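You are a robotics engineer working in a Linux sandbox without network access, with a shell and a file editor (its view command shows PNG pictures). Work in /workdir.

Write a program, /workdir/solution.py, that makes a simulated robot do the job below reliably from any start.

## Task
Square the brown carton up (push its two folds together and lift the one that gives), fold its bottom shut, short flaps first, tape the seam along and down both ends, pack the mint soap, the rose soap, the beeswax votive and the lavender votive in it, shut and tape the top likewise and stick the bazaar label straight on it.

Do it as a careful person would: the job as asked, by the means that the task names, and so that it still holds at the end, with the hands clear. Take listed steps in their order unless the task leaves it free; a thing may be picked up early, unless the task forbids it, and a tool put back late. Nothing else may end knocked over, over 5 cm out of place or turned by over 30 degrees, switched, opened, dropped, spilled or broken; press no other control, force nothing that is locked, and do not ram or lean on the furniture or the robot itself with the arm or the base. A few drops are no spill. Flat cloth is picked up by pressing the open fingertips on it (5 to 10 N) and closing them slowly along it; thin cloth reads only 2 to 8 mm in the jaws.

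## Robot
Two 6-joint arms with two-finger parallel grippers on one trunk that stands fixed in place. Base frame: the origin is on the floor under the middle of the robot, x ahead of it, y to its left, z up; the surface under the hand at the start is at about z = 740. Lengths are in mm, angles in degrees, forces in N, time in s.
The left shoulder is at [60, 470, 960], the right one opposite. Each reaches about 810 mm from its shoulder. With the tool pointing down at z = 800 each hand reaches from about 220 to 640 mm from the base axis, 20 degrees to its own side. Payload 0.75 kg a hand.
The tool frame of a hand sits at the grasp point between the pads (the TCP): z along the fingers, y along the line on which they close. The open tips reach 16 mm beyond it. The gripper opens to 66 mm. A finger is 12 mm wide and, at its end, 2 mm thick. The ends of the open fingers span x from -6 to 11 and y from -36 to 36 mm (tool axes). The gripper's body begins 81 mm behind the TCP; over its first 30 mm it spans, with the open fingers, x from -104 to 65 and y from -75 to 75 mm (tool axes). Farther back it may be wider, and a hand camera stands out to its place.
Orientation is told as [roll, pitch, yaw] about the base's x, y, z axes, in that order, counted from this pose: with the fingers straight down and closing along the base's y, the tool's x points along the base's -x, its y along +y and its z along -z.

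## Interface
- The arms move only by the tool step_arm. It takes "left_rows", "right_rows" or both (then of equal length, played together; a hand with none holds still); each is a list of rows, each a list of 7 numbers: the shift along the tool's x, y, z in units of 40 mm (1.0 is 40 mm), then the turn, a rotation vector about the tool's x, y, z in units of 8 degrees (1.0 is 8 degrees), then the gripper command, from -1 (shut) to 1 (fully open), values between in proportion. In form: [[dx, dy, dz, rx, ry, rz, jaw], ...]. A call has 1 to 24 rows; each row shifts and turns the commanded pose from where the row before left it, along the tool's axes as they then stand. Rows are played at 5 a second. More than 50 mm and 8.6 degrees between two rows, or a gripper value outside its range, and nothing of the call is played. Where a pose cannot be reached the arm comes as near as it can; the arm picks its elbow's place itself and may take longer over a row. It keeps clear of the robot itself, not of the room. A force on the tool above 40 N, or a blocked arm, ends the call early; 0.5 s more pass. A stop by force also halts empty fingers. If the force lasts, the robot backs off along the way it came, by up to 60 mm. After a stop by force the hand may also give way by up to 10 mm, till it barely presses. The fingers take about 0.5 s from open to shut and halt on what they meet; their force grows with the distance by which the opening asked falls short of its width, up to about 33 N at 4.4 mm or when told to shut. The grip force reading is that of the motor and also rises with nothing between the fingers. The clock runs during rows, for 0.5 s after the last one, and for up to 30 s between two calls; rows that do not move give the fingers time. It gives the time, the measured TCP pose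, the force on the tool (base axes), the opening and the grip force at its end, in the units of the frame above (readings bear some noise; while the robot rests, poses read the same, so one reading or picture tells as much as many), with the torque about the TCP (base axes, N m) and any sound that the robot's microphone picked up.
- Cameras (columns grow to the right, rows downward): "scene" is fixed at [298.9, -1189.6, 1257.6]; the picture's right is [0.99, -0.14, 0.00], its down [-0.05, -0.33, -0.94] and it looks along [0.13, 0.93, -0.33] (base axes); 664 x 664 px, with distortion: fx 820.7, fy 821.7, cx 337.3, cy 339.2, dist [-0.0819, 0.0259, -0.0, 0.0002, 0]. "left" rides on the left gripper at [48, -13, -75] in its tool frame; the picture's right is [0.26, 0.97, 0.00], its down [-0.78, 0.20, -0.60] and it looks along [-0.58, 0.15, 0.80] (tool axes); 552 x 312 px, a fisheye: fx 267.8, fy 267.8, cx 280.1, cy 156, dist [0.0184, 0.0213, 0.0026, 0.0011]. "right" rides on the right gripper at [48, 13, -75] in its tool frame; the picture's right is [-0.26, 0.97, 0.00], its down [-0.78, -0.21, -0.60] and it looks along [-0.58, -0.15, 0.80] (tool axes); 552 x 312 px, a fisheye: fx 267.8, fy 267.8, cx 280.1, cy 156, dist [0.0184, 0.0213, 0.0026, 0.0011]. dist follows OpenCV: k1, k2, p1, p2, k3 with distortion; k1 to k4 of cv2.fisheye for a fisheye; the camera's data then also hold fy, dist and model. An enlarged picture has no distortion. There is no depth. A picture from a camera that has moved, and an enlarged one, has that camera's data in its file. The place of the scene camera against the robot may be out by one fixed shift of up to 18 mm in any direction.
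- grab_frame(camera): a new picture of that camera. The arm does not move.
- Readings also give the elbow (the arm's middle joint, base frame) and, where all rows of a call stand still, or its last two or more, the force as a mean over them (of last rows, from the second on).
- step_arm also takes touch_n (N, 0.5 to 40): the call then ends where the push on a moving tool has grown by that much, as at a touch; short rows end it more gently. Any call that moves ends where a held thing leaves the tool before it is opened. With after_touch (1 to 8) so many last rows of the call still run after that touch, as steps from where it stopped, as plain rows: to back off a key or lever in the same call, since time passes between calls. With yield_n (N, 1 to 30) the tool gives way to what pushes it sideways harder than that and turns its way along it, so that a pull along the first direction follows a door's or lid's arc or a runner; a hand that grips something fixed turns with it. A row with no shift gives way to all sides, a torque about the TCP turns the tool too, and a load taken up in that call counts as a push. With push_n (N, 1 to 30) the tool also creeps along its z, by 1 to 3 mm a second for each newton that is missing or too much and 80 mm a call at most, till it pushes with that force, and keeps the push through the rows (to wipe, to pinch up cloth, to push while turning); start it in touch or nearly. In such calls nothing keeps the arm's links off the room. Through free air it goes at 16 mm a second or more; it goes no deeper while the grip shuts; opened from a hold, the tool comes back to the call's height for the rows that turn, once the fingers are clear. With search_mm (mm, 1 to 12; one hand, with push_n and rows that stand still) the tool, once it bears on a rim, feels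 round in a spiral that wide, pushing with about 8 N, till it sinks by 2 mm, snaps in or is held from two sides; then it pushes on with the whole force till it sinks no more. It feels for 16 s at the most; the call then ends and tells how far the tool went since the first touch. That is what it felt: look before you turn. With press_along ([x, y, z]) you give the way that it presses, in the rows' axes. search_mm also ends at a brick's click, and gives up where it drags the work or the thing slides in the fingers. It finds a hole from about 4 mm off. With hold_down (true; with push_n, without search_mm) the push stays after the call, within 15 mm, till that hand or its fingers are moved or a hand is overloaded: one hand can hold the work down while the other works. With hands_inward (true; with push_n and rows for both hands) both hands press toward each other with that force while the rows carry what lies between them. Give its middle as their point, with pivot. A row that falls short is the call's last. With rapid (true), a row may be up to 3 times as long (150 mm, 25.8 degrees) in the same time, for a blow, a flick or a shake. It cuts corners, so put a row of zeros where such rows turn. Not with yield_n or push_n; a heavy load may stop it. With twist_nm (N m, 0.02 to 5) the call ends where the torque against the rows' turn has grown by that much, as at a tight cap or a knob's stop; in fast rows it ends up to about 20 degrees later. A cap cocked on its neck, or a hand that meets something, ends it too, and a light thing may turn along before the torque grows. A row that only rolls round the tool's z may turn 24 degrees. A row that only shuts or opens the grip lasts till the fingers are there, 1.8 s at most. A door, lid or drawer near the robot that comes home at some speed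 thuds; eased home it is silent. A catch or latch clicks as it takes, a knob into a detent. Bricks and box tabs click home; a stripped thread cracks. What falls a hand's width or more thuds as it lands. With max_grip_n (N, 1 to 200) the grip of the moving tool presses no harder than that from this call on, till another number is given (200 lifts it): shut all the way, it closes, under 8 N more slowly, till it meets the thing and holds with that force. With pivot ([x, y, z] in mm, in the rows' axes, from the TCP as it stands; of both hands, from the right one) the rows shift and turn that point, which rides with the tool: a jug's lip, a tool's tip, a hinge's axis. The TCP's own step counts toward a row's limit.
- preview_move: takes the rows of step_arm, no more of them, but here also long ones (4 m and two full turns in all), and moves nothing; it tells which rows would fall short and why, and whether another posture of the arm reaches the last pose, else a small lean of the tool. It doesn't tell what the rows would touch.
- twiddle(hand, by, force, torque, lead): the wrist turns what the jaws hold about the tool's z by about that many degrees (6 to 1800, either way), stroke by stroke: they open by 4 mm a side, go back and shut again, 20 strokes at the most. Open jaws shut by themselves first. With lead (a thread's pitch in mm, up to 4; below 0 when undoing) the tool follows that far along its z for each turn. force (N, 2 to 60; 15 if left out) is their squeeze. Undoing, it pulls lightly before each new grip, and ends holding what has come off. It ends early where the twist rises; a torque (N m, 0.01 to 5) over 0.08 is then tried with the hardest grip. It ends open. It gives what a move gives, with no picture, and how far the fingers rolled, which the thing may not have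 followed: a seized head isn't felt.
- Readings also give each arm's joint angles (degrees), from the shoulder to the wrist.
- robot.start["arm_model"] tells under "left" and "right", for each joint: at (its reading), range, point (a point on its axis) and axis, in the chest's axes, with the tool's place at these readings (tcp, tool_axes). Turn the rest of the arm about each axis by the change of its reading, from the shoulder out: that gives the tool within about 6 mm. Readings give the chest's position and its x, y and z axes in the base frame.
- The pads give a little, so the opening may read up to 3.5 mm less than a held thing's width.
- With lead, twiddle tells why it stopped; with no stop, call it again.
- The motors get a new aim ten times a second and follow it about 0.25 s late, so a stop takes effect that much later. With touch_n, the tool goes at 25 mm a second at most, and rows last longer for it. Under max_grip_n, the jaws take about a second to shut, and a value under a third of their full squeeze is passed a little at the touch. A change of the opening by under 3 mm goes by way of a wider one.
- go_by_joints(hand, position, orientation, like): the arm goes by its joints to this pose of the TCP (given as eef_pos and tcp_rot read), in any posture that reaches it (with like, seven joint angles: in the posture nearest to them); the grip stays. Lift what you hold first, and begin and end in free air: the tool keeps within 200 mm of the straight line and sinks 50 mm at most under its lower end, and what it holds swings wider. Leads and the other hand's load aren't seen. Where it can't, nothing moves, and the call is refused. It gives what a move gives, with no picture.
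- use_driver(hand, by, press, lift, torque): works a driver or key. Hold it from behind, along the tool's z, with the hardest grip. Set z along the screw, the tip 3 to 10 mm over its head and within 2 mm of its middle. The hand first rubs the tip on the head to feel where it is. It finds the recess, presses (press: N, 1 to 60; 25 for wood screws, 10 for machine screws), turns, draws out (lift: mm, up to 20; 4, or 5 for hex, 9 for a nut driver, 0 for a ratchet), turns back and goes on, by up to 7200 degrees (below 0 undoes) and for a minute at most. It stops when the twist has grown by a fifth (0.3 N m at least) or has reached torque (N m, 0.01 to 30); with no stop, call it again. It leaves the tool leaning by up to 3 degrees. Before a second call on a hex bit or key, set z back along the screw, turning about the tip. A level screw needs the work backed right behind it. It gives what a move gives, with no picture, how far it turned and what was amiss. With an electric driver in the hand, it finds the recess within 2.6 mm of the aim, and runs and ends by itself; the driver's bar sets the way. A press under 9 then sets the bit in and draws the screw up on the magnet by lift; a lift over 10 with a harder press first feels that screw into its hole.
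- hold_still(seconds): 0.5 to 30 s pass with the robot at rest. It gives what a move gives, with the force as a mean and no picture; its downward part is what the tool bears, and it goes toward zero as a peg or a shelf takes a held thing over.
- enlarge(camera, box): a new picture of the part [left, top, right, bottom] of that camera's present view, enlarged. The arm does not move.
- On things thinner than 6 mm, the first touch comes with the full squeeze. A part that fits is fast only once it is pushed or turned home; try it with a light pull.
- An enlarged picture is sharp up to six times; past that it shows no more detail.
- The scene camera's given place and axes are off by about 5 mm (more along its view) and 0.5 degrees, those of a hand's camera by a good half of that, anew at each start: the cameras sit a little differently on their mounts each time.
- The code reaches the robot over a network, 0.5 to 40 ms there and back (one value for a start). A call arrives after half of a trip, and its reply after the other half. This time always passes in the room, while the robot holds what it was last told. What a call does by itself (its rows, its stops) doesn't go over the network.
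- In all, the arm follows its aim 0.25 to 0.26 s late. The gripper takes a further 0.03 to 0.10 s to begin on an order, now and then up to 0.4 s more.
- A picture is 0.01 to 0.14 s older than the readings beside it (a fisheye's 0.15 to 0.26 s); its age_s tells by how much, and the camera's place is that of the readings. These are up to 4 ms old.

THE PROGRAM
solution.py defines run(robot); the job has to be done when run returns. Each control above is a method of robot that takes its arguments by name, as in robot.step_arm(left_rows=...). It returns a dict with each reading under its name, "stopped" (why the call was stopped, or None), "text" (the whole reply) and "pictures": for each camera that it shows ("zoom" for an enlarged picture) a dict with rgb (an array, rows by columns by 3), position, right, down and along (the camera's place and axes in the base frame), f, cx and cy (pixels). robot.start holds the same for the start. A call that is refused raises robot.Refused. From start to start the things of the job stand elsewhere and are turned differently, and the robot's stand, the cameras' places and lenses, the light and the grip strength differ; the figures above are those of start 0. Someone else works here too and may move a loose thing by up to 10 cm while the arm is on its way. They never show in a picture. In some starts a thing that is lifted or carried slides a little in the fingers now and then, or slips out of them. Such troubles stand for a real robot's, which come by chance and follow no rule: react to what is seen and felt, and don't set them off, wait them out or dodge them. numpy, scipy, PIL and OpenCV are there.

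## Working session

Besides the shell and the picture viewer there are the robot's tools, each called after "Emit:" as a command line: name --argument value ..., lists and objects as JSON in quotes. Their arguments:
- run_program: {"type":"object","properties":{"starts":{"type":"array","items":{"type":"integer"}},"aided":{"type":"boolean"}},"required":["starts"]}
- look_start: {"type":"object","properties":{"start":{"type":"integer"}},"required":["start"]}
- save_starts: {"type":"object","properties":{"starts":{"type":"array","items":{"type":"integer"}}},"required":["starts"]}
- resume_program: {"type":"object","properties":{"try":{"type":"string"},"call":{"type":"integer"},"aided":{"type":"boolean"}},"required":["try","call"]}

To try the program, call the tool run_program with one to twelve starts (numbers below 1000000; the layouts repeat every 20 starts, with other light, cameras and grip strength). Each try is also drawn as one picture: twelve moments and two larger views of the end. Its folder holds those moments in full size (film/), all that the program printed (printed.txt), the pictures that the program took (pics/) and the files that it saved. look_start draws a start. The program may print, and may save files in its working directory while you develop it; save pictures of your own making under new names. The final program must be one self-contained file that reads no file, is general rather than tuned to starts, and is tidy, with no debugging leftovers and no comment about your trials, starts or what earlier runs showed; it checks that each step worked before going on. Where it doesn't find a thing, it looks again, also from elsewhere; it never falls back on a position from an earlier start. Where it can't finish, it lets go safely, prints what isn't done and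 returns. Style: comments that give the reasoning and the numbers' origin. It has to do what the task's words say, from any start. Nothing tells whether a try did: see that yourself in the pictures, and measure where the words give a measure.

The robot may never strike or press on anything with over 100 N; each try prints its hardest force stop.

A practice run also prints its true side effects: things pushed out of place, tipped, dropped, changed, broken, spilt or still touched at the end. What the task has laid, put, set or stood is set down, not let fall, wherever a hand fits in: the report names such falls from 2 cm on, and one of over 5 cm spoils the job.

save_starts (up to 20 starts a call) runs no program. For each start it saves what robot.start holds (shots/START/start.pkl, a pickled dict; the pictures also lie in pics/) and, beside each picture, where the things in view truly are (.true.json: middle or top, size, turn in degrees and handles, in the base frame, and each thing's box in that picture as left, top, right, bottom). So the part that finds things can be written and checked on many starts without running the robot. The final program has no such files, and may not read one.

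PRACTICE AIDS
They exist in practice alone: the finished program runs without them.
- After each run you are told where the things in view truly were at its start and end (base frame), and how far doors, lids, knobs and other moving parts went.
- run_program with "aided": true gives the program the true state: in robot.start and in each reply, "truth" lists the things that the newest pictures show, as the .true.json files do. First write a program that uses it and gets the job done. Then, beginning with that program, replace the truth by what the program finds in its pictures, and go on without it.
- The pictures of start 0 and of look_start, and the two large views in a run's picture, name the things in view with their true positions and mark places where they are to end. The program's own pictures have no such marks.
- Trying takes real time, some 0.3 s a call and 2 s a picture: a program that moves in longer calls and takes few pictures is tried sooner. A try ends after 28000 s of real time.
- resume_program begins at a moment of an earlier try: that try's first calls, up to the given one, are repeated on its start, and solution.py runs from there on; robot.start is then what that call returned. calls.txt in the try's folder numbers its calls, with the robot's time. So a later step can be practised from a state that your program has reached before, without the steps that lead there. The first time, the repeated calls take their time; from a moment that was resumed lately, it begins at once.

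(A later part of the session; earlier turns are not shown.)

```bash
cd /workdir; cat fin/09*.py fin/10*.py
```

```text
# ---------------------------------------------------------------- folding the flaps

# Tip paths as (inward, up) from a flap's crease, with the force (inward, down) to push with. A flap is
# ploughed over level and only then pressed down, as a fingertip that sticks to it would drag the carton.
NEAR_PLOUGH = [(-66, 90, 0, 0), (-56, 56, 0, 0), (-2, 60, 2, 0), (11, 59, 3, 0), (23, 58, 4, 0), (37, 55, 4, 1),
               (52, 52, 5, 2), (64, 46, 5, 3), (64, 35, 4, 4), (63, 25, 3, 6), (60, 14, 1, 8), (58, 5, 0, 11), (58, 3, 0, 18)]
BACKSTOP = [(-70, 58, 0, 0), (-55, -15, 0, 0)] + [(-5, -15, force, 0) for force in (0, 2, 3.5, 4, 4, 4, 3.5, 3, 1.5, 0, 0)]
FAR_PLOUGH = [(-90, 60, 0, 0), (-40, 60, 0, 0), (-2, 62, 1, 0), (24, 60, 2, 1), (40, 54, 3, 2), (50, 46, 3, 3),
              (55, 36, 3, 4), (57, 25, 2, 6), (59, 14, 2, 7), (61, 5, 1, 11), (61, 3, 0, 20)]
BENDING_LEANS = (42, 35), (42, 20), (36, 25), (36, 10), (30, 10)      # the hand's greatest lean, and its last
BENDING_GRIP = 14.0
STRADDLE = 38.0      # across the seam, between the two fingertips that hold both long flaps down
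END_LOOKS = ("right", SEAM, 55), ("right", 90, 40), ("right", 40, 30)


def ploughing(c, k, along, marks, R, jaw=SHUT):
    """With open jaws, it is the rear fingertip that follows the marks."""
    ahead = R[:, 1] * np.sign(-c.out(k) @ R[:, 1]) * jaw / 2
    return [tip_row(c.by_hinge(k, inward, up, along) + ahead, R, jaw, -c.out(k) * level_force - Z * down_force)
            for inward, up, level_force, down_force in marks]


def pointing(az, direction, roll):
    """Tool axes that are rolled about the level line at az, and then swung to point along direction."""
    axis = np.cross(heading(az), direction)
    return from_rotvec(axis / max(norm(axis), 1e-9) * math.degrees(math.asin(min(1, norm(axis))))) @ aim(az, 90, roll)


def clamping(hand, centre, yaw, roll, lean, gap=0.0, force=10.0):
    """A shut fingertip on the middle of an end wall, pressing toward the other hand."""
    az = yaw + 180 * (hand == "left")
    R = pointing(az, aim(az if hand == "left" or lean == 90 else 100, lean)[:, 2], roll)
    return tip_row(centre - heading(az) * (LONG / 2 + BOARD + gap), R, SHUT, heading(az) * force)


class Folder(Opener):
    """Folds the flaps of the standing carton, and shifts it or turns it over."""

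    def bend_short(self, k):
        """Bends a short flap over by a light pinch; the table takes the couple, so the carton stays put."""
        c, options = self.carton, []
        az, first = azimuth(c.out(k)), c.folds[k]
        for roll, side, along, (most, last) in product((90, -90), (0, -10, 10, -20, 20), (0, -15, 15), BENDING_LEANS):
            def pose(fold, lean, r=61):
                # Once the flap turns on between the fingertips, its edge parts them.
                gape = (c.out(k) * cosd(lean) + Z * sind(lean)) * (FLAP - r) * sind(fold - lean)
                return tip_row(c.on_flap(k, fold, r, along) - gape / 2, aim(az, lean, roll) @ turn(Y, side))
            way = [pose(first, first, 105)._replace(jaw=50)] + [pose(fold, fold) for fold in np.linspace(first, most, 4)]
            way += [pose(most + (85 - most) * t, most + (last - most) * t) for t in np.linspace(0, 1, 9)[1:]]
            options.append((way, -abs(side) / 10 - abs(along) / 10 + most / 2 + last / 10))
        plan = self.choose("right", options, SHUT, (f"carton flap {k}", "carton wall"))
        way = self.begin(plan, "pinch a short flap")
        self.move("right", way[1], speed=80)
        self.move("right", Row(jaw=SHUT), *[STAY] * 5, max_grip_n=BENDING_GRIP)
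        self.move("right", *way[2:], speed=40)
        p = self.right.p
        self.move("right", Row(jaw=40), STAY, STAY, Row(p + Z * 30 - c.out(k) * 10), Row(p + Z * 85), speed=80, max_grip_n=200)

    def crease_short(self, k):
        """Squeezes a bent short flap against its own wall. It springs back by 45 %, and so comes to lie level."""
        c, options = self.carton, []
        az, first, r = azimuth(c.out(k)), c.folds[k], 43
        marks = [(r * sind(first) - 3, 80, OPEN), (r * sind(first) - 3, r * cosd(first) + 12, OPEN)]
        marks += [(r * sind(fold), r * cosd(fold) + 2, OPEN) for fold in np.linspace(first, 110, 5)]
        marks += [(33, -28, 45), (21, -37, 26), (9, -40, 10)]      # the inner fingertip, and the opening
        for roll, side, along in product((90, -90), (0, -10, 10), (0, -12, 12)):
            R = aim(az, 0, roll) @ turn(Y, side)
            options.append(([tip_row(c.by_hinge(k, inward - jaw / 2, up, along), R, jaw) for inward, up, jaw in marks],
                            -abs(side) / 10 - abs(along) / 10))
        way = self.begin(self.choose("right", options, OPEN, (f"carton flap {k}", "carton wall")), "crease a short flap")
        self.move("right", *way[1:], STAY, STAY, speed=70)
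        self.move("right", *way[-2:-6:-1], Row(way[0].p + Z * 5), speed=70)

    def fold_short_flaps(self):
        for k in (0, 2):
            for _ in range(6):
                fold = self.carton.folds[k]
                if fold > 84:      # any higher, and the long flaps jam on it
                    break
                if fold < 34:
                    self.bend_short(k)
                    self.see_carton({k: 42}, {k: 25}, {})
                else:
                    self.crease_short(k)
                    self.see_carton({k: 92}, {k: 68}, {k: 150}, {k: 92, 2 - k: 92}, {})
            if self.carton.folds[k] <= 84:
                raise Trouble("a short flap does not stay down")

    def shut_near_flap(self):
        """The right finger ploughs the near long flap over and holds it, while the left one backs the carton."""
        c = self.carton
        self.park(*SIDE)
        options = [(ploughing(c, 3, 25, BACKSTOP, aim(c.yaw + 90 + yaw, lean, 180)), -abs(yaw) / 10 - abs(lean - 68) / 2)
                   for yaw, lean in product(range(0, 60, 10), (60, 65, 70))]
        left = self.begin(self.choose("left", options, SHUT, ("carton",)), "back the carton")
        options = [(ploughing(c, 1, -15, NEAR_PLOUGH, aim(c.yaw - 90 + yaw, lean)), -abs(yaw) / 10 - abs(lean - 40) / 3)
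                   for yaw, lean in product((-20, 0, 20, 40), (35, 40, 45, 50))]
        plan = self.choose("right", options, SHUT, ("carton flap 1", "carton flap 3"), other=self.other("right"))
        self.steer({"left": left[1:], "right": self.begin(plan, "shut the near long flap")[1:]}, c.out(3))
        self.move("left", *left[1::-1], speed=100)

    def shut_far_flap(self):
        """The left hand ploughs the far long flap over and ends with a fingertip on either side of the seam."""
        c = self.carton
        options = [(ploughing(c, 3, 45, FAR_PLOUGH, aim(c.yaw + 90 + yaw, lean, 180), STRADDLE / sind(yaw)),
                    -abs(yaw - 55) / 5 - abs(lean - 60) / 3) for yaw, lean in product(range(45, 80, 10), range(45, 70, 5))]
        way = self.begin(self.choose("left", options, 55, ("carton",), other=self.other("left")), "shut the far long flap")
        self.steer({"left": way[1:]}, c.out(3))
        self.move("right", Row(push=NIL), Row(self.right.p + Z * 60))

    def shut_long_flaps(self):
        """Shuts both long flaps; the left hand stays to hold them down."""
        for _ in range(3):
            self.centre()
            self.shut_near_flap()
            if self.see_carton({1: 90}, {1: 45}, looks=(("left", -60, 40), ("left", -30, 25))).folds[1] > 78:
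                self.shut_far_flap()
                folds = self.see_carton({3: 90}, {3: 65}, {1: 65, 3: 90}, looks=END_LOOKS).folds
                if min(folds[1], folds[3]) > 82:
                    return
            self.let_up(*SIDE)
            self.park("left")
            self.see_carton({1: 45, 3: 45}, {1: 45}, {1: 20, 3: 20})
        raise Trouble("the long flaps could not be shut")

    def let_up(self, *hands):
        for hand in hands:
            if self.arms[hand].push.any():
                self.move(hand, Row(push=NIL), Row(self.arms[hand].p + Z * 70), speed=80)

    def clamp_plans(self, ways, what):
        """Both hands' plans, the best pair of those that ways(hand, sense, roll) gives for either sense."""
        pairs = [[self.choose(hand, [(ways(hand, sense, roll), 0) for roll in range(-180, 180, 30)], SHUT, ("carton",), 40)
                  for hand in SIDE] for sense in (1, -1)]
        pairs = [pair for pair in pairs if all(pair)]
        if not pairs:
            raise Trouble(f"no way is found to {what}")
        self.park(*SIDE)
        return {plan.hand: self.begin(plan, what) for plan in max(pairs, key=lambda pair: min(plan.worth for plan in pair))}

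    def carry(self, over):
        """Takes the carton between two fingertips and slides it to the spot; with over, turns it over on the way."""
        c = self.carton
        grasp = level(c.p, c.p[2] - 34 if over else c.p[2] + 5)      # by its centre of mass
        goal = level(self.spot, TABLE_Z + c.top[2] - grasp[2] + 1 if over else grasp[2])

        def way(hand, sense, roll):
            lean, end = 72 if hand == "left" else 60, roll + 180 * sense * SIDE[hand] * over
            marks = [(grasp + Z * 60, c.yaw, roll, lean, 35, 0), (grasp, c.yaw, roll, lean, 25, 0),
                     (grasp, c.yaw, roll, lean, 0, 0), (grasp, c.yaw, roll, lean, 0, 10 if over else 6)]
            if over:      # in the air, the tips point at each other and roll as one
                marks += [(grasp + Z * 50, c.yaw, roll, lean)] + [(vec(415, -170, 945), 95, each, 90) for each in np.linspace(roll, end, 7)]
                marks += [(goal + Z * 50, SEAM, end, lean)]
            marks += [(goal, SEAM, end, lean, 0, 10 if over else 6), (goal, SEAM, end, lean, 0, 0),
                      (goal, SEAM, end, lean, 25, 0), (goal + Z * 80, SEAM, end, lean, 35, 0)]
            return [clamping(hand, *mark) for mark in marks]

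        ways = self.clamp_plans(way, "turn the carton over" if over else "shift the carton")
        self.together({hand: each[1:] for hand, each in ways.items()})
        folds = np.roll(c.folds, 4) if over else c.folds
        self.note_carton(Carton.standing(*goal[:2], SEAM, 180 - c.skew if over else c.skew, *folds))
        self.park("left")
        self.see_carton()

    def centre(self):
        """Brings the carton back to where the gun reaches both of its ends."""
        for _ in range(4):
            off = self.carton.p - self.spot
            if abs(off[0]) < 16 and abs(off[1]) < 22 and abs(wrap(self.carton.yaw - SEAM)) < 6:
                return
            self.carry(False)
        raise Trouble("the carton could not be brought to its spot")


# ---------------------------------------------------------------- taping

GUN_Z = 769.0      # the middle of the lying gun, about which the next two points are given
GRIP, ROLLER = vec(-48, -17.3, -5), vec(141.5, -50.5, 0)
GUN_LEAN, GUN_DROOP = 42.0, 11.0      # lifted, the gun sinks between the pads till its handle meets the palm
GUN_SAG = vec(0, -0.35, -0.2, 0, 0, 0)
GUN_BALLS = np.array([(36, 9, 0, 58), (135, -45, 0, 32), (95, -25, 0, 32), (-140, -17, 0, 20), (-100, -17, 0, 20)], float)

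# The roller's way as (along the seam, above the top, the gun's tilt, forces along and down); its radius is 12.
# Tape sticks only to a wall that the roller meets first, and the blade clears the far corner only from -60 on.
END_WALL, TAPE_DOWN = LONG / 2 + BOARD, 52.0      # the leaflet shows the tape half way down the ends
STRIP_START = [(-150, 20, 15), (-145, -TAPE_DOWN, 15), (-122, -TAPE_DOWN, 15), (-122, -10, 12)]
STRIP_MIDDLE = [(-50, 5, -8, 1, 4), (0, 5, -15, 1, 4), (50, 5, -35, 1, 3), (100, 6, -60, 1, 2)]
STRIP_END = [(122, -8, -62), (122, -TAPE_DOWN, -62), (152, -TAPE_DOWN, -60), (160, 30, -52), (140, 70, -40)]


def gun_way(place):
    """The right hand's way to the lying gun's handle, from behind, and up with it."""
    p, R = level(place, GUN_Z) + turn(Z, place[2]) @ GRIP, aim(place[2], GUN_LEAN, 180)
    return [Row(p - R[:, 2] * 70 + Z * 30, R, 50), Row(p - R[:, 2] * 40, R), Row(p, R), Row(p + Z * 75, R)]


def gun_in_hand(x):
    """The gun's middle and axes in the tool's frame, from the grip's place on it and the tool's turns against it."""
    axes = (from_rotvec(vec(x[4], 0, x[5])) @ aim(0, x[3], 180)).T
    return -axes @ x[:3], axes


class Taper(Folder):
    """Works the tape gun with the right hand."""

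    def __init__(self, robot):
        super().__init__(robot)
        self.gun, self.gun_place = gun_in_hand(vec(*GRIP, GUN_LEAN + GUN_DROOP, 0, 0)), None

    def see_gun_in_hand(self):
        """Measures how the gun sits in the fingers; tells whether it is there."""
        arm, view = self.right, self.look("right")

        def model(x):
            p, R = gun_in_hand(x)
            p, R = arm.at + arm.axes @ (p - R @ Z * GUN_Z), arm.axes @ R
            return [(view, colour, moved(boxes, p, R), moved(screens, p, R)) for colour, boxes, screens in KINDS["tape gun"].parts]

        found = fit(model, (*GRIP, GUN_LEAN + GUN_DROOP, 0, 0), (8, 1, 4, 6, 2, 2))
        self.gun_fit = found
        self.gun = p, R = gun_in_hand(found.x)
        arm.load = np.column_stack([p + GUN_BALLS[:, :3] @ R.T, GUN_BALLS[:, 3]])
        return 16 < arm.opening < 28 and found.count > 20

    def take_gun(self):
        for _ in range(4):
            self.find("tape gun")
            place = self.places["tape gun"]
            self.begin(self.choose("right", [(gun_way(place), 0)], 50, ("tape gun",)), "grip the tape gun")
            if self.find("tape gun", [self.look("right")]) > 12 or norm(self.right.p - gun_way(place)[0].p) > 1:
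                continue
            way = gun_way(self.places["tape gun"])
            self.move("right", way[1], speed=80)
            self.settle("right")
            self.move("right", way[2], speed=80)
            self.move("right", Row(jaw=SHUT), STAY, STAY, STAY, max_grip_n=200)
            if 16 < self.right.opening < 28:      # the handle is 22 thick
                self.right.bias = self.right.bias + GUN_SAG
                if not self.move("right", way[3], STAY, speed=80, may_stop=True) and self.see_gun_in_hand():
                    self.gun_place = self.places["tape gun"] if self.gun_place is None else self.gun_place
                    self.forget("tape gun")
                    return
                self.move("right", way[2])
                self.drop_gun()
            self.move("right", Row(jaw=50), STAY, *way[1::-1])
        raise Trouble("the tape gun could not be taken")

    def drop_gun(self):
        self.right.bias, self.right.load = self.right.bias - GUN_SAG, NO_LOAD

    def put_gun(self):
        """Lays the gun where it was. Its nose lands first, and it turns level between the pads."""
        p, R = self.gun
        grip = -R.T @ p
        way = gun_way(self.gun_place + level(turn(Z, self.gun_place[2]) @ (grip - GRIP), 0))
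        down = way[2].p + Z * (grip - GRIP)[2]
        self.begin(self.choose("right", [([way[3]], 0)], 22), "lay the tape gun down")
        self.move("right", Row(down + Z * 9), speed=60)
        self.feel("right", -Z, 21, lag=2)
        self.move("right", Row(jaw=50), STAY, STAY)
        self.drop_gun()
        self.move("right", Row(self.right.p + Z * 6), *way[1::-1], speed=80)
        self.note("tape gun", self.gun_place)
        self.find("tape gun", [self.look("right")])

    def rolling(self, along, up, tilt, push_along=0.0, push_down=0.0):
        """The tool's pose for a mark of the roller's way."""
        e, (p, R) = self.carton.out(1) @ turn(Z, 90), self.gun
        nose, back = e * sind(tilt) - Z * cosd(tilt), -e * cosd(tilt) - Z * sind(tilt)
        axes = np.column_stack([nose, back, np.cross(nose, back)]) @ R.T
        return Row(self.carton.top + e * along + Z * up - axes @ (p + R @ ROLLER), axes, SHUT, e * push_along - Z * push_down)

    def roll(self, *marks, speed=50.0):
        """Takes the roller through the marks, and gives its place as (along, across, up)."""
        way = []
        for a, b in zip([self.mark, *marks], marks):
            # The gun turns about its roller, which straight legs of the tool follow only if they are short.
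            a, b = (np.pad(vec(*mark), (0, 5 - len(mark))) for mark in (a, b))
            way += [self.rolling(*mark) for mark in np.linspace(a, b, int(abs(a[2] - b[2]) / 6) + 2)[1:]]
        self.move("right", *way, speed=speed)
        self.mark, (p, R) = marks[-1], self.gun
        return (self.right.at + self.right.axes @ (p + R @ ROLLER) - self.carton.top) @ self.carton.R

    def press_wall(self, mark, opening):
        """Presses the roller on an end wall till the handle prises the jaws 2 mm apart; gives the push for that.

        The tape needs about 4 N. The force reading cannot tell that, but the grip gives way at about 5.
        """
        for force in np.arange(3, 15, 1.25) * -np.sign(mark[0]):
            self.roll((*mark, force), (*mark, force), speed=30)
            if self.right.opening > opening + 1.8:
                break
        return force

    def holding_plan(self, strip):
        """The left hand's way to press the carton down behind the roller, clear of the gun at the far wall."""
        c = self.carton
        points, radii = arm_balls("right", strip.qs[-len(strip.qs) // 3::2], self.right.balls(22))
        other = points.reshape(-1, 3), np.tile(radii, len(points))
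        options = []
        for along, yaw, lean, roll in product((35, 15, -5), range(0, 60, 10), (45, 55, 65), (180, 0)):
            marks = [(-20, 60, 0, 0), (58, 25, 0, 0), (58, 3, 0, 0), (58, 3, 0, 13)]
            options.append((ploughing(c, 3, along, marks, aim(c.yaw + 90 + yaw, lean, roll)), along / 10))
        return self.choose("left", options, SHUT, ("carton",), other=other)

    def seal(self):
        """Shuts the long flaps and tapes them."""
        self.shut_long_flaps()
        self.take_gun()
        self.lay_strip()
        self.put_gun()
        self.park("left")
        folds = self.see_carton({}, {1: 50, 3: 50}, looks=END_LOOKS).folds
        if min(folds[1], folds[3]) < 78:
            raise Trouble("the tape does not hold the flaps")

    def lay_strip(self):
        """Lays tape from the near end wall over the seam and down the far one, while the left hand holds the carton.

        Tells whether it went on in one piece: it rips off the roll every 30 mm, and snaps where it ends.
        """
        marks = STRIP_START + STRIP_MIDDLE + STRIP_END
        plan = self.choose("right", [([self.rolling(*mark) for mark in marks], 0)], 22, ("carton",))
        self.begin(plan, "run the tape gun over the carton")
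        hold = self.holding_plan(plan)
        if hold is None or not self.see_gun_in_hand():
            raise Trouble("the tape cannot be laid")
        self.heard, self.mark = "", STRIP_START[0]
        self.roll(STRIP_START[1], speed=80)
        self.settle("right")
        opening = self.right.opening
        force = self.press_wall(STRIP_START[2], opening)
        wall = self.roll((*STRIP_START[3], force), speed=30)[0]
        # Pressed on the wall, the roller jumps forward as it tops the corner. It is set down close to that.
        for up in range(-6, 25, 3):
            if self.roll((STRIP_START[3][0], up, 10, force))[0] > wall + 14:
                break
        near = self.heard.count("rip")
        self.roll((-98, up, 8), (-98, 5, 5, 0, 4), (-96, 5, 5, 0, 4), speed=25)
        self.roll(*STRIP_MIDDLE[:2])
        # Half the strip holds the flaps while the left hand moves round behind the roller.
        self.move("left", Row(push=NIL), Row(self.left.p + Z * 30), speed=80)
        self.go("left", hold.way[0], hold.qs[0])
        top = self.roll(*STRIP_MIDDLE[2:])[2]
        self.move("left", *hold.way[1:], STAY)
        for along in range(108, 150, 4):
            if self.roll((along, 6, -60, 1, 2))[2] < top - 5:
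                break
        self.roll((along, -8, -62), speed=20)
        force, so_far = self.press_wall(STRIP_END[0], opening), self.heard.count("rip")
        self.roll((*STRIP_END[1], force), speed=20)
        whole = near > 0 and self.heard.count("rip") > so_far and "snap" not in self.heard
        self.roll(*STRIP_END[2:], speed=60)
        self.move("left", Row(push=NIL), *hold.way[1::-1], speed=80)
        return whole
```

```bash
cd /workdir; cat fin/11*.py fin/12*.py fin/13*.py; cat all.py dev.py mk.sh last.sh ed.py x0.py
```

```text
# ---------------------------------------------------------------- packing

FLOOR = 2 * BOARD      # the carton's floor over the table
FLARE = -18.0          # the gripper's bracket needs the long flaps to lean out by this much
# Places (along, across) from the carton's middle. They leave a finger's room between the goods,
# and keep them clear of the short flaps as those are creased.
SLOTS = {"mint soap": (35, 30), "rose soap": (-35, -30), "beeswax votive": (-25, 43), "lavender votive": (25, -43)}


def spreading(c, k, along, R, jaw):
    """The fingertips' way to bend a long flap outward, 55 from its crease, which resists with 0.085 N a degree."""
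    way = [tip_row(c.by_hinge(k, 22, up, along), R, jaw, NIL) for up in (110, 55)]
    for fold, force in (0, 0), (-7, 1.5), (-14, 2.4), (-28, 3.6), (-42, 4.8), (-55, 5.9), (-35, 2), (-15, 0):
        normal = c.out(k) * cosd(fold) + Z * sind(fold)
        way.append(tip_row(c.on_flap(k, fold, 55, along) - normal * 5, R, jaw, normal * force))
    return way + [tip_row(c.by_hinge(k, 8, up, along), R, jaw, NIL) for up in (60, 110)]


class Packer(Taper):
    """Turns the carton upright and fills it."""

    def spread(self):
        """Both hands bend the long flaps outward against each other."""
        for _ in range(3):
            c, pairs = self.carton, []
            if max(c.folds[1], c.folds[3]) < FLARE:
                return
            self.park(*SIDE)
            for along in (25, 45, 65):
                # The left fingertip pulls between the two right ones, so that the light carton cannot spin away.
                options = [(spreading(c, 1, -along, aim(c.yaw + 90, lean, roll), OPEN), 0) for lean, roll in product((-7, 0, 10), (0, 180))]
                right = self.choose("right", options, OPEN, ("carton flap 1",), 15)
                if right:
                    points, radii = arm_balls("right", right.qs[3], self.right.balls(OPEN))
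                    axes = [aim(*way) for way in product(range(0, 360, 20), (10, 25, 40, 50), (0, 90, -90, 180))]
                    options = [(spreading(c, 3, along, R, SHUT), -along / 10) for R in axes if R[:, 2] @ c.out(3) > -0.12]
                    left = self.choose("left", options, SHUT, ("carton flap 3",), 15, (points[0], radii))
                    pairs += [(left, right)] * bool(left)
            plans = max(pairs, key=lambda pair: pair[0].worth + pair[1].worth, default=[None])
            self.steer({hand: self.begin(plan, "spread the long flaps")[1:] for hand, plan in zip(SIDE, plans)}, c.out(3))
            self.park("left")
            self.see_carton({1: -25, 3: -25}, {1: -10, 3: -10})
        if max(self.carton.folds[1], self.carton.folds[3]) > FLARE + 6:
            raise Trouble("the long flaps do not stay spread")

    def packing_plan(self, name, grip):
        """The right hand's way into the carton, pointing across it and a little toward the nearest corner."""
        c, (along, across), options = self.carton, SLOTS[name], []
        spot = c.p + c.out(0) * along + c.out(3) * across
        for yaw in (6, 12, 18, 26) if is_soap(name) else (5, 15, 25, 35):
            place = vec(*spot[:2], c.yaw - 90 * np.sign(across) + yaw * np.sign(along * across) - grip.turn)
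            options.append(([holding(name, place, grip, 180), holding(name, place, grip, FLOOR)], -yaw / 10, place))
        load, self.right.load = self.right.load, NO_LOAD      # the good itself is meant to come close
        plan = self.choose("right", [option[:2] for option in options], 57, ("table",))
        self.right.load = load
        return plan, plan and next(place for way, _, place in options if way is plan.way)

    def see_packed(self, name, place):
        """Tells whether a good shows in the carton near that place."""
        for toward in (None, self.carton.yaw, self.carton.yaw - 90):
            view = self.look("right") if toward is None else self.look_at("right", level(place, TABLE_Z), 330, toward, 12)
            found = fit(lambda x: seen_parts([view], {**self.places, name: np.r_[x, FLOOR]}, [name], self.carton.boxes()),
                        place, (15, 15, 15), (16, 10, 6, 4, 3))
            if sound(found):
                self.note(name, np.r_[found.x, FLOOR])
                return True
        return False

    def pack(self, name):
        round_carton = [block(self.carton.p, self.carton.yaw, (LONG + 30, WIDE + 70, 1))]
        for _ in range(6):
            plan, grip = self.grip_plan("right", name, PACKING_LEANS)
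            if plan is None:
                self.clear_away(name, round_carton, True)
            elif self.take(name, plan, grip):
                plan, place = self.packing_plan(name, grip)
                self.put(name, plan)
                if self.see_packed(name, place):
                    self.see_carton()
                    return
                self.note(name, place)
                self.find(name)
        raise Trouble(f"the {name} could not be packed")


# ---------------------------------------------------------------- the label

LABEL_Z, LABEL_LONG, LABEL_LEAN = 815.0, 114.0, 70.0
LABEL_ASIDE = 25.0      # the leaflet shows it lengthwise, a little to one side of the seam
LABEL_BITE = 16.0       # how far over its edge the fingertips go


def peeling(place, R):
    """The way to pinch the label's free edge and to peel it up and back off its feeder."""
    d = heading(place[2])
    edge = level(place, LABEL_Z) - d * LABEL_LONG / 2
    marks = (-50, 40), (-15, 0), (LABEL_BITE, 0), (6, 15), (-20, 60), (-60, 130)
    return [tip_row(edge + d * along + Z * up, R) for along, up in marks]


class Labeller(Packer):
    """The left hand lays the label on; the right one rubs it down."""

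    def on_top(self, along, up):
        return self.carton.top + self.carton.R @ vec(along, -LABEL_ASIDE, up)

    def label_plans(self):
        """(peeling, laying, the tool's axes against the label); a far label is pinched at a slant."""
        place, found = self.places["label"], []
        for roll, side in product((90, -90), range(-40, 41, 10)):
            R = aim(0, LABEL_LEAN, roll) @ turn(Y, side)
            # The label hangs down by 35 degrees, so its far end lands first, and the rest is rolled on.
            laying = [tip_row(self.on_top(along, up), turn(Z, self.carton.yaw + 180) @ R)
                      for along, up in ((30, 120), (30, 60), (37, 35), (43, 12), (70, 16), (95, 55))]
            plans = [self.choose("left", [(peeling(place, turn(Z, place[2]) @ R), -abs(side) / 4)], 36, ("label",), 12),
                     self.choose("left", [(laying, -abs(side) / 4)], 16, ("carton",), 12)]
            if all(plans):
                found.append((*plans, R))
        if not found:
            raise Trouble("the left hand does not reach the label")
        return max(found, key=lambda each: min(each[0].worth, each[1].worth))

    def take_label(self):
        """Peels the label off; gives the plan for laying it."""
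        self.park("right")
        for _ in range(3):
            self.find("label")
            peel, laying, R = self.label_plans()
            self.go("left", peel.way[0]._replace(jaw=36), peel.qs[0])
            if self.find("label", [self.look("left")]) > 12 or norm(self.left.p - peel.way[0].p) > 1:
                continue
            way = peeling(self.places["label"], turn(Z, self.places["label"][2]) @ R)
            self.move("left", way[1])
            self.settle("left")
            self.move("left", way[2], Row(jaw=SHUT), STAY, STAY, STAY, max_grip_n=200)
            self.move("left", *way[3:], speed=40)
            self.look("left")
            self.left.load = np.array([[*(Z * 16 + R.T @ vec(cosd(35), 0, -sind(35)) * far), 45] for far in (25, 55, 85)])
            return laying
        raise Trouble("the label could not be taken")

    def rubbing_plan(self):
        options = [([tip_row(self.on_top(along, up), aim(self.carton.yaw + yaw, lean, roll), 44)
                     for along, up in ((-12, 70), (-12, 0), (-52, 0))], -abs(yaw) / 3)
                   for yaw, lean, roll in product((0, -15, -30), (15, 25, 35), (0, 180))]
        return self.choose("right", options, 44, ("carton",), other=self.other("right"))

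    def stick_label(self):
        way = self.begin(self.take_label(), "lay the label on")
        self.move("left", way[1], speed=50)
        self.settle("left")
        self.move("left", *way[2:4], speed=40)
        self.left.load = NO_LOAD
        above, down, _ = self.begin(self.rubbing_plan(), "rub the label down")
        self.move("right", Row(down.p + Z * 12), down, Row(push=-Z * 7), STAY, speed=50)
        # The lower finger is glued to the label, and comes off only while that is held down.
        self.move("left", Row(jaw=16), STAY, STAY, *way[4:], speed=30)
        self.park("left")
        e = self.carton.R[:, 0]
        for end in (64, -42):
            self.move("right", Row(down.p + Z * 10), down, Row(push=-Z * 6), Row(down.p + e * end), STAY,
                      Row(push=NIL), Row(down.p + e * end + Z * 30), speed=40)
        self.move("right", Row(above.p))
        self.see_carton()


# ---------------------------------------------------------------- the job

class Job(Labeller):
    def steps(self):
        return [("look the table over", self.survey),
                ("square the carton", self.square),
                ("stand it on end", self.stand_up),
                ("fold the bottom's short flaps", self.fold_short_flaps),
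                ("shut and tape the bottom", self.seal),
                ("turn the carton over", lambda: self.carry(True)),
                ("spread the top's long flaps", self.spread),
                *((f"pack the {name}", lambda name=name: self.pack(name)) for name in SLOTS),
                ("fold the top's short flaps", self.fold_short_flaps),
                ("shut and tape the top", self.seal),
                ("stick the label on", self.stick_label),
                ("draw the hands back", lambda: self.park(*SIDE))]
@guarded
def run(b):
    steps=b.steps(); first=getattr(b,'done',0)
    for i,(what,step) in list(enumerate(steps))[first:]:
        b.stage=what; step(); b.done=i+1; b.__dict__.pop('gun_fit',None)
        if i in (1,3,4,6,10,11,12): b.tell(what)
        if i in (4,10,12,13): b.snap(what[-6:].replace(' ',''),b.carton.p+Z*20,200)
        b.save(str(i))
traced('lay_strip',lambda s,a,r:r)
traced('press_wall',lambda s,a,r:r)


import pickle, base64, time, zlib
np.set_printoptions(suppress=True, linewidth=200, precision=1)
LOG = open('log.txt', 'w'); REC = open('rec.pkl', 'wb'); VIEWS = open('views.pkl', 'wb')
def log(*a): print(*a, file=LOG, flush=True)
Base = [c for c in list(globals().values()) if isinstance(c, type) and issubclass(c, Body)][-1]
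class Dev(Base):
    def __init__(s, robot):
        s.n = 0; s.truth = {}; s.fresh = set(); s.stage = ''; s.t = 0
        for t in robot.start.get('truth') or []: s.truth[t['name']] = t
        super().__init__(robot)
    def call(s, name, **k):
        s.n += 1
        r = super().call(name, **k); s.t = r.get('t', s.t)
        pickle.dump((s.n, name, k, {a: x for a, x in r.items() if a not in ('pictures', 'arm_model', 'text')}), REC); REC.flush()
        if r.get('pictures'): s.fresh = set(t['name'] for t in r.get('truth') or [])
        for t in r.get('truth') or []: s.truth[t['name']] = t
        if set((r.get('heard') or 'rip').split(', ')) - {'rip'}: log(f'  [{s.n}] heard', r['heard'])
        if r.get('stopped'): log(f'  [{s.n}] STOP', r['stopped'][:80])
        if name == 'grab_frame' and k['camera'] != 'scene':
            h = k['camera']
            pickle.dump(dict(n=s.n, stage=s.stage, hand=h, pic=r['pictures'][h], truth=copy.deepcopy(s.truth), fresh=s.fresh,
                             arms={a.hand: (a.reading, a.opening, np.concatenate(a.errors)) for a in s.arms.values()}), VIEWS); VIEWS.flush()
        return r
    def fit_carton(s, *a):
        f = super().fit_carton(*a); log(f'   [{s.n}] see', f.x.round()[:8], round(f.share, 2), f.count); return f
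    def begin(s, plan, what):
        if plan and (plan.gap < 3 or plan.worth < -16 or what.startswith('set')):
            z = plan.way[0].R[:, 2]; log(f'   [{s.n}] {plan.hand} {what}: gap {plan.gap:.0f} worth {plan.worth:.0f} az {azimuth(z):.0f} lean {np.degrees(np.arccos(-z[2])):.0f}')
        return super().begin(plan, what)
    def save(s, tag):
        """checkpoint for resume"""
        d = {k: v for k, v in s.__dict__.items() if k not in ('robot', 'arms', 'left', 'right', 'room', 'views')}
        plain = lambda v: ('Carton', v.__dict__) if isinstance(v, Carton) else ('Box', tuple(v)) if isinstance(v, Box) else ('Errors', tuple(v)) if isinstance(v, Errors) else ('Row', tuple(v)) if isinstance(v, Row) else ('', v)
        state = ({k: plain(v) for k, v in d.items()}, {n: [plain(x) for x in bs] for n, bs in s.room.items()}, {h: {k: plain(v) for k, v in a.__dict__.items()} for h, a in s.arms.items()})
        open(f'ck_{s.n}_{tag}.txt', 'w').write(base64.b64encode(zlib.compress(pickle.dumps(state))).decode())
    def load(s, text):
        def full(kind, v):
            if kind == 'Carton': c = Carton.__new__(Carton); c.__dict__.update(v); return c
            return globals()[kind](*v) if kind else v
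        d, room, arms = pickle.loads(zlib.decompress(base64.b64decode(text)))
        s.__dict__.update({k: full(*v) for k, v in d.items()}); s.room.clear(); s.room.update({n: [full(*x) for x in bs] for n, bs in room.items()})
        for h, a in s.arms.items(): a.__dict__.update({k: full(*v) for k, v in arms[h].items()}); a.read(s.robot.start)
    def snap(s, name, centre, half=230):
        if not hasattr(s, 'scene'): s.scene = {k: v for k, v in s.call('grab_frame', camera='scene')['pictures']['scene'].items() if k != 'rgb'}
        c = s.scene; d = centre - vec(*c['position']); d = vec(d @ c['right'], d @ c['down'], d @ c['along']); px = d[:2] / d[2] * c['f'] + vec(c['cx'], c['cy'])
        r = min(c['f'] * half / norm(d), 331); px = np.clip(px, r, 663 - r)
        im = s.call('enlarge', camera='scene', box=[int(a) for a in (*(px - r), *(px + r))])['pictures']['zoom']['rgb']
        cv2.imwrite(f's{s.n:03d}_{name}.jpg', np.asarray(im)[..., ::-1])
    def tell(s, tag=''):
        T = s.truth; g = lambda n, k='now': T.get('brown carton ' + n, {}).get(k, np.nan)
        log(f'[{s.n}] t={s.t:.0f} {tag} | inside', np.array(g('inside', 'centre')), g('inside', 'yaw'), 'tilt', g('inside', 'tilt'), 'walls', [g(n + ' wall') for n in ('left', 'right', 'back')],
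            'bottom', [g(n + ' bottom flap') for n in ('left', 'right', 'front', 'back')], 'top', [g(n + ' top flap') for n in ('left', 'right', 'front', 'back')])
def guarded(f):
    def run(robot):
        b = Dev(robot)
        if STATE: b.load(STATE)
        try: f(b)
        except Trouble as e: log(f'[{b.n}] TROUBLE', b.stage, e); b.snap('trouble', vec(420, -200, 820), 380)
        except Exception: import traceback; log(traceback.format_exc()[-900:])
    return run
def guninfo(b, tag=''):
    t = b.truth['red tape gun']; a = b.right; p, R = b.gun; f = getattr(b, 'gun_fit', None)
    log(f'[{b.n}] gun', tag, 'fresh', 'red tape gun' in b.fresh, 'true in tool', a.axes.T @ (vec(*t['centre']) - a.at), 'fit', p, f and (f.x, round(f.share, 2), f.count), 'o', a.opening)
    log('     ', {k: v for k, v in t.items() if k not in ('name', 'box')})
def traced(name,fmt):
    f=getattr(Dev,name)
    def g(s,*a,**k):
        h=len(s.heard); r=f(s,*a,**k); log(f'    [{s.n}]',name,fmt(s,a,r),s.heard[h:].count('rip') if name!='lay_strip' else ''); return r
    setattr(Dev,name,g)
def unfolded(b,v):
    c=b.carton; s,u=np.meshgrid(np.arange(-200,200,.5),np.arange(-60,60,.5))
    P=c.top+np.clip(s,-113.4,113.4)[...,None]*c.R[:,0]+u[...,None]*c.R[:,1]-Z*np.maximum(np.abs(s)-113.4,0)[...,None]
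    px=v.pixels(P).astype(np.float32); im=cv2.remap(v.rgb[...,::-1],px[...,0],px[...,1],cv2.INTER_CUBIC)
    for x in range(-180,201,20): cv2.putText(im,str(x),((x+200)*2-10,10),0,.3,(0,0,0))
    return im
#!/bin/bash
# mk.sh exp.py [checkpoint file]
(cat fin/*.py dev.py; echo "STATE = '$([ -n "$2" ] && cat $2)'"; cat $1) > solution.py; python3 -m py_compile solution.py && echo ok $2
#!/bin/bash
rm -f pics/a.png; N=$(ls runs | tail -1 | cut -c1-3); date +%H:%M
for D in $(ls -dv runs/${N}_*); do echo "## $D" $(tail -1 $D/calls.txt | cut -c1-30); tail -${T:-200} $D/log.txt | cut -c1-${W:-220}; tail -4 $D/printed.txt | cut -c1-200; done
ls runs/${N}_*/s[0-9]*.jpg >/dev/null 2>&1 && python3 mont.py pics/a.png ${1:-4} ${2:-480} runs/${N}_*/s[0-9]*.jpg
def sub(f,a,b,n=1):
    import glob
    f=glob.glob(f'/workdir/fin/{f}*.py')[0] if f[0].isdigit() else '/workdir/'+f
    s=open(f).read(); assert s.count(a)==n,(f,a,s.count(a)); open(f,'w').write(s.replace(a,b))
def between(f,a,b,new):
    import glob
    f=glob.glob(f'/workdir/fin/{f}*.py')[0] if f[0].isdigit() else '/workdir/'+f
    s=open(f).read(); assert s.count(a)==1,(f,a,s.count(a)); i=s.index(a); j=s.index(b,i+1) if b else len(s); open(f,'w').write(s[:i]+new+s[j:])
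def setup(b):
    R=b.right; R.bias=R.bias+GUN_SAG; R.jaw=0; R.restart(*R.neutral()); b.move('right',STAY)
    L=b.left; L.jaw=L.opening; L.restart(*L.neutral()); L.push=-Z*20; L.lead[:]=0; L.sent=L.steps([Row(L.p,L.R,L.jaw,L.push)])[0][2]
    b.note_carton(Carton.standing(436,-177,136,88,*[90]*4,0,0,0,0))
    b.see_gun_in_hand(); b.forget('tape gun'); b.legs=[]; b.mark=STRIP_START[0]
def where(b):
    p,R=b.gun; return (b.right.at+b.right.axes@(p+R@ROLLER)-b.carton.top)@b.carton.R
def go(b,*marks,tag='',speed=50.):
    b.heard=''; w=b.roll(*marks,speed=speed); log('   ',tag,marks[-1],'->',w,'o',b.right.opening,'F',(b.F@b.carton.R).round(),b.heard.strip()); return w
_c=Dev.call
def _call(s,name,**k):
    r=_c(s,name,**k); s.F=vec(*r['right_wrist_force']) if 'right_wrist_force' in r else s.F; return r
Dev.call=_call; Dev.F=NIL
_l=log
def log(*a):
    if len(a)>1 and 'heard' in str(a[0]): return
    _l(*[np.round(x,1) if isinstance(x,(float,np.ndarray)) else tuple(round(float(y)) for y in x) if isinstance(x,tuple) else x for x in a])
```

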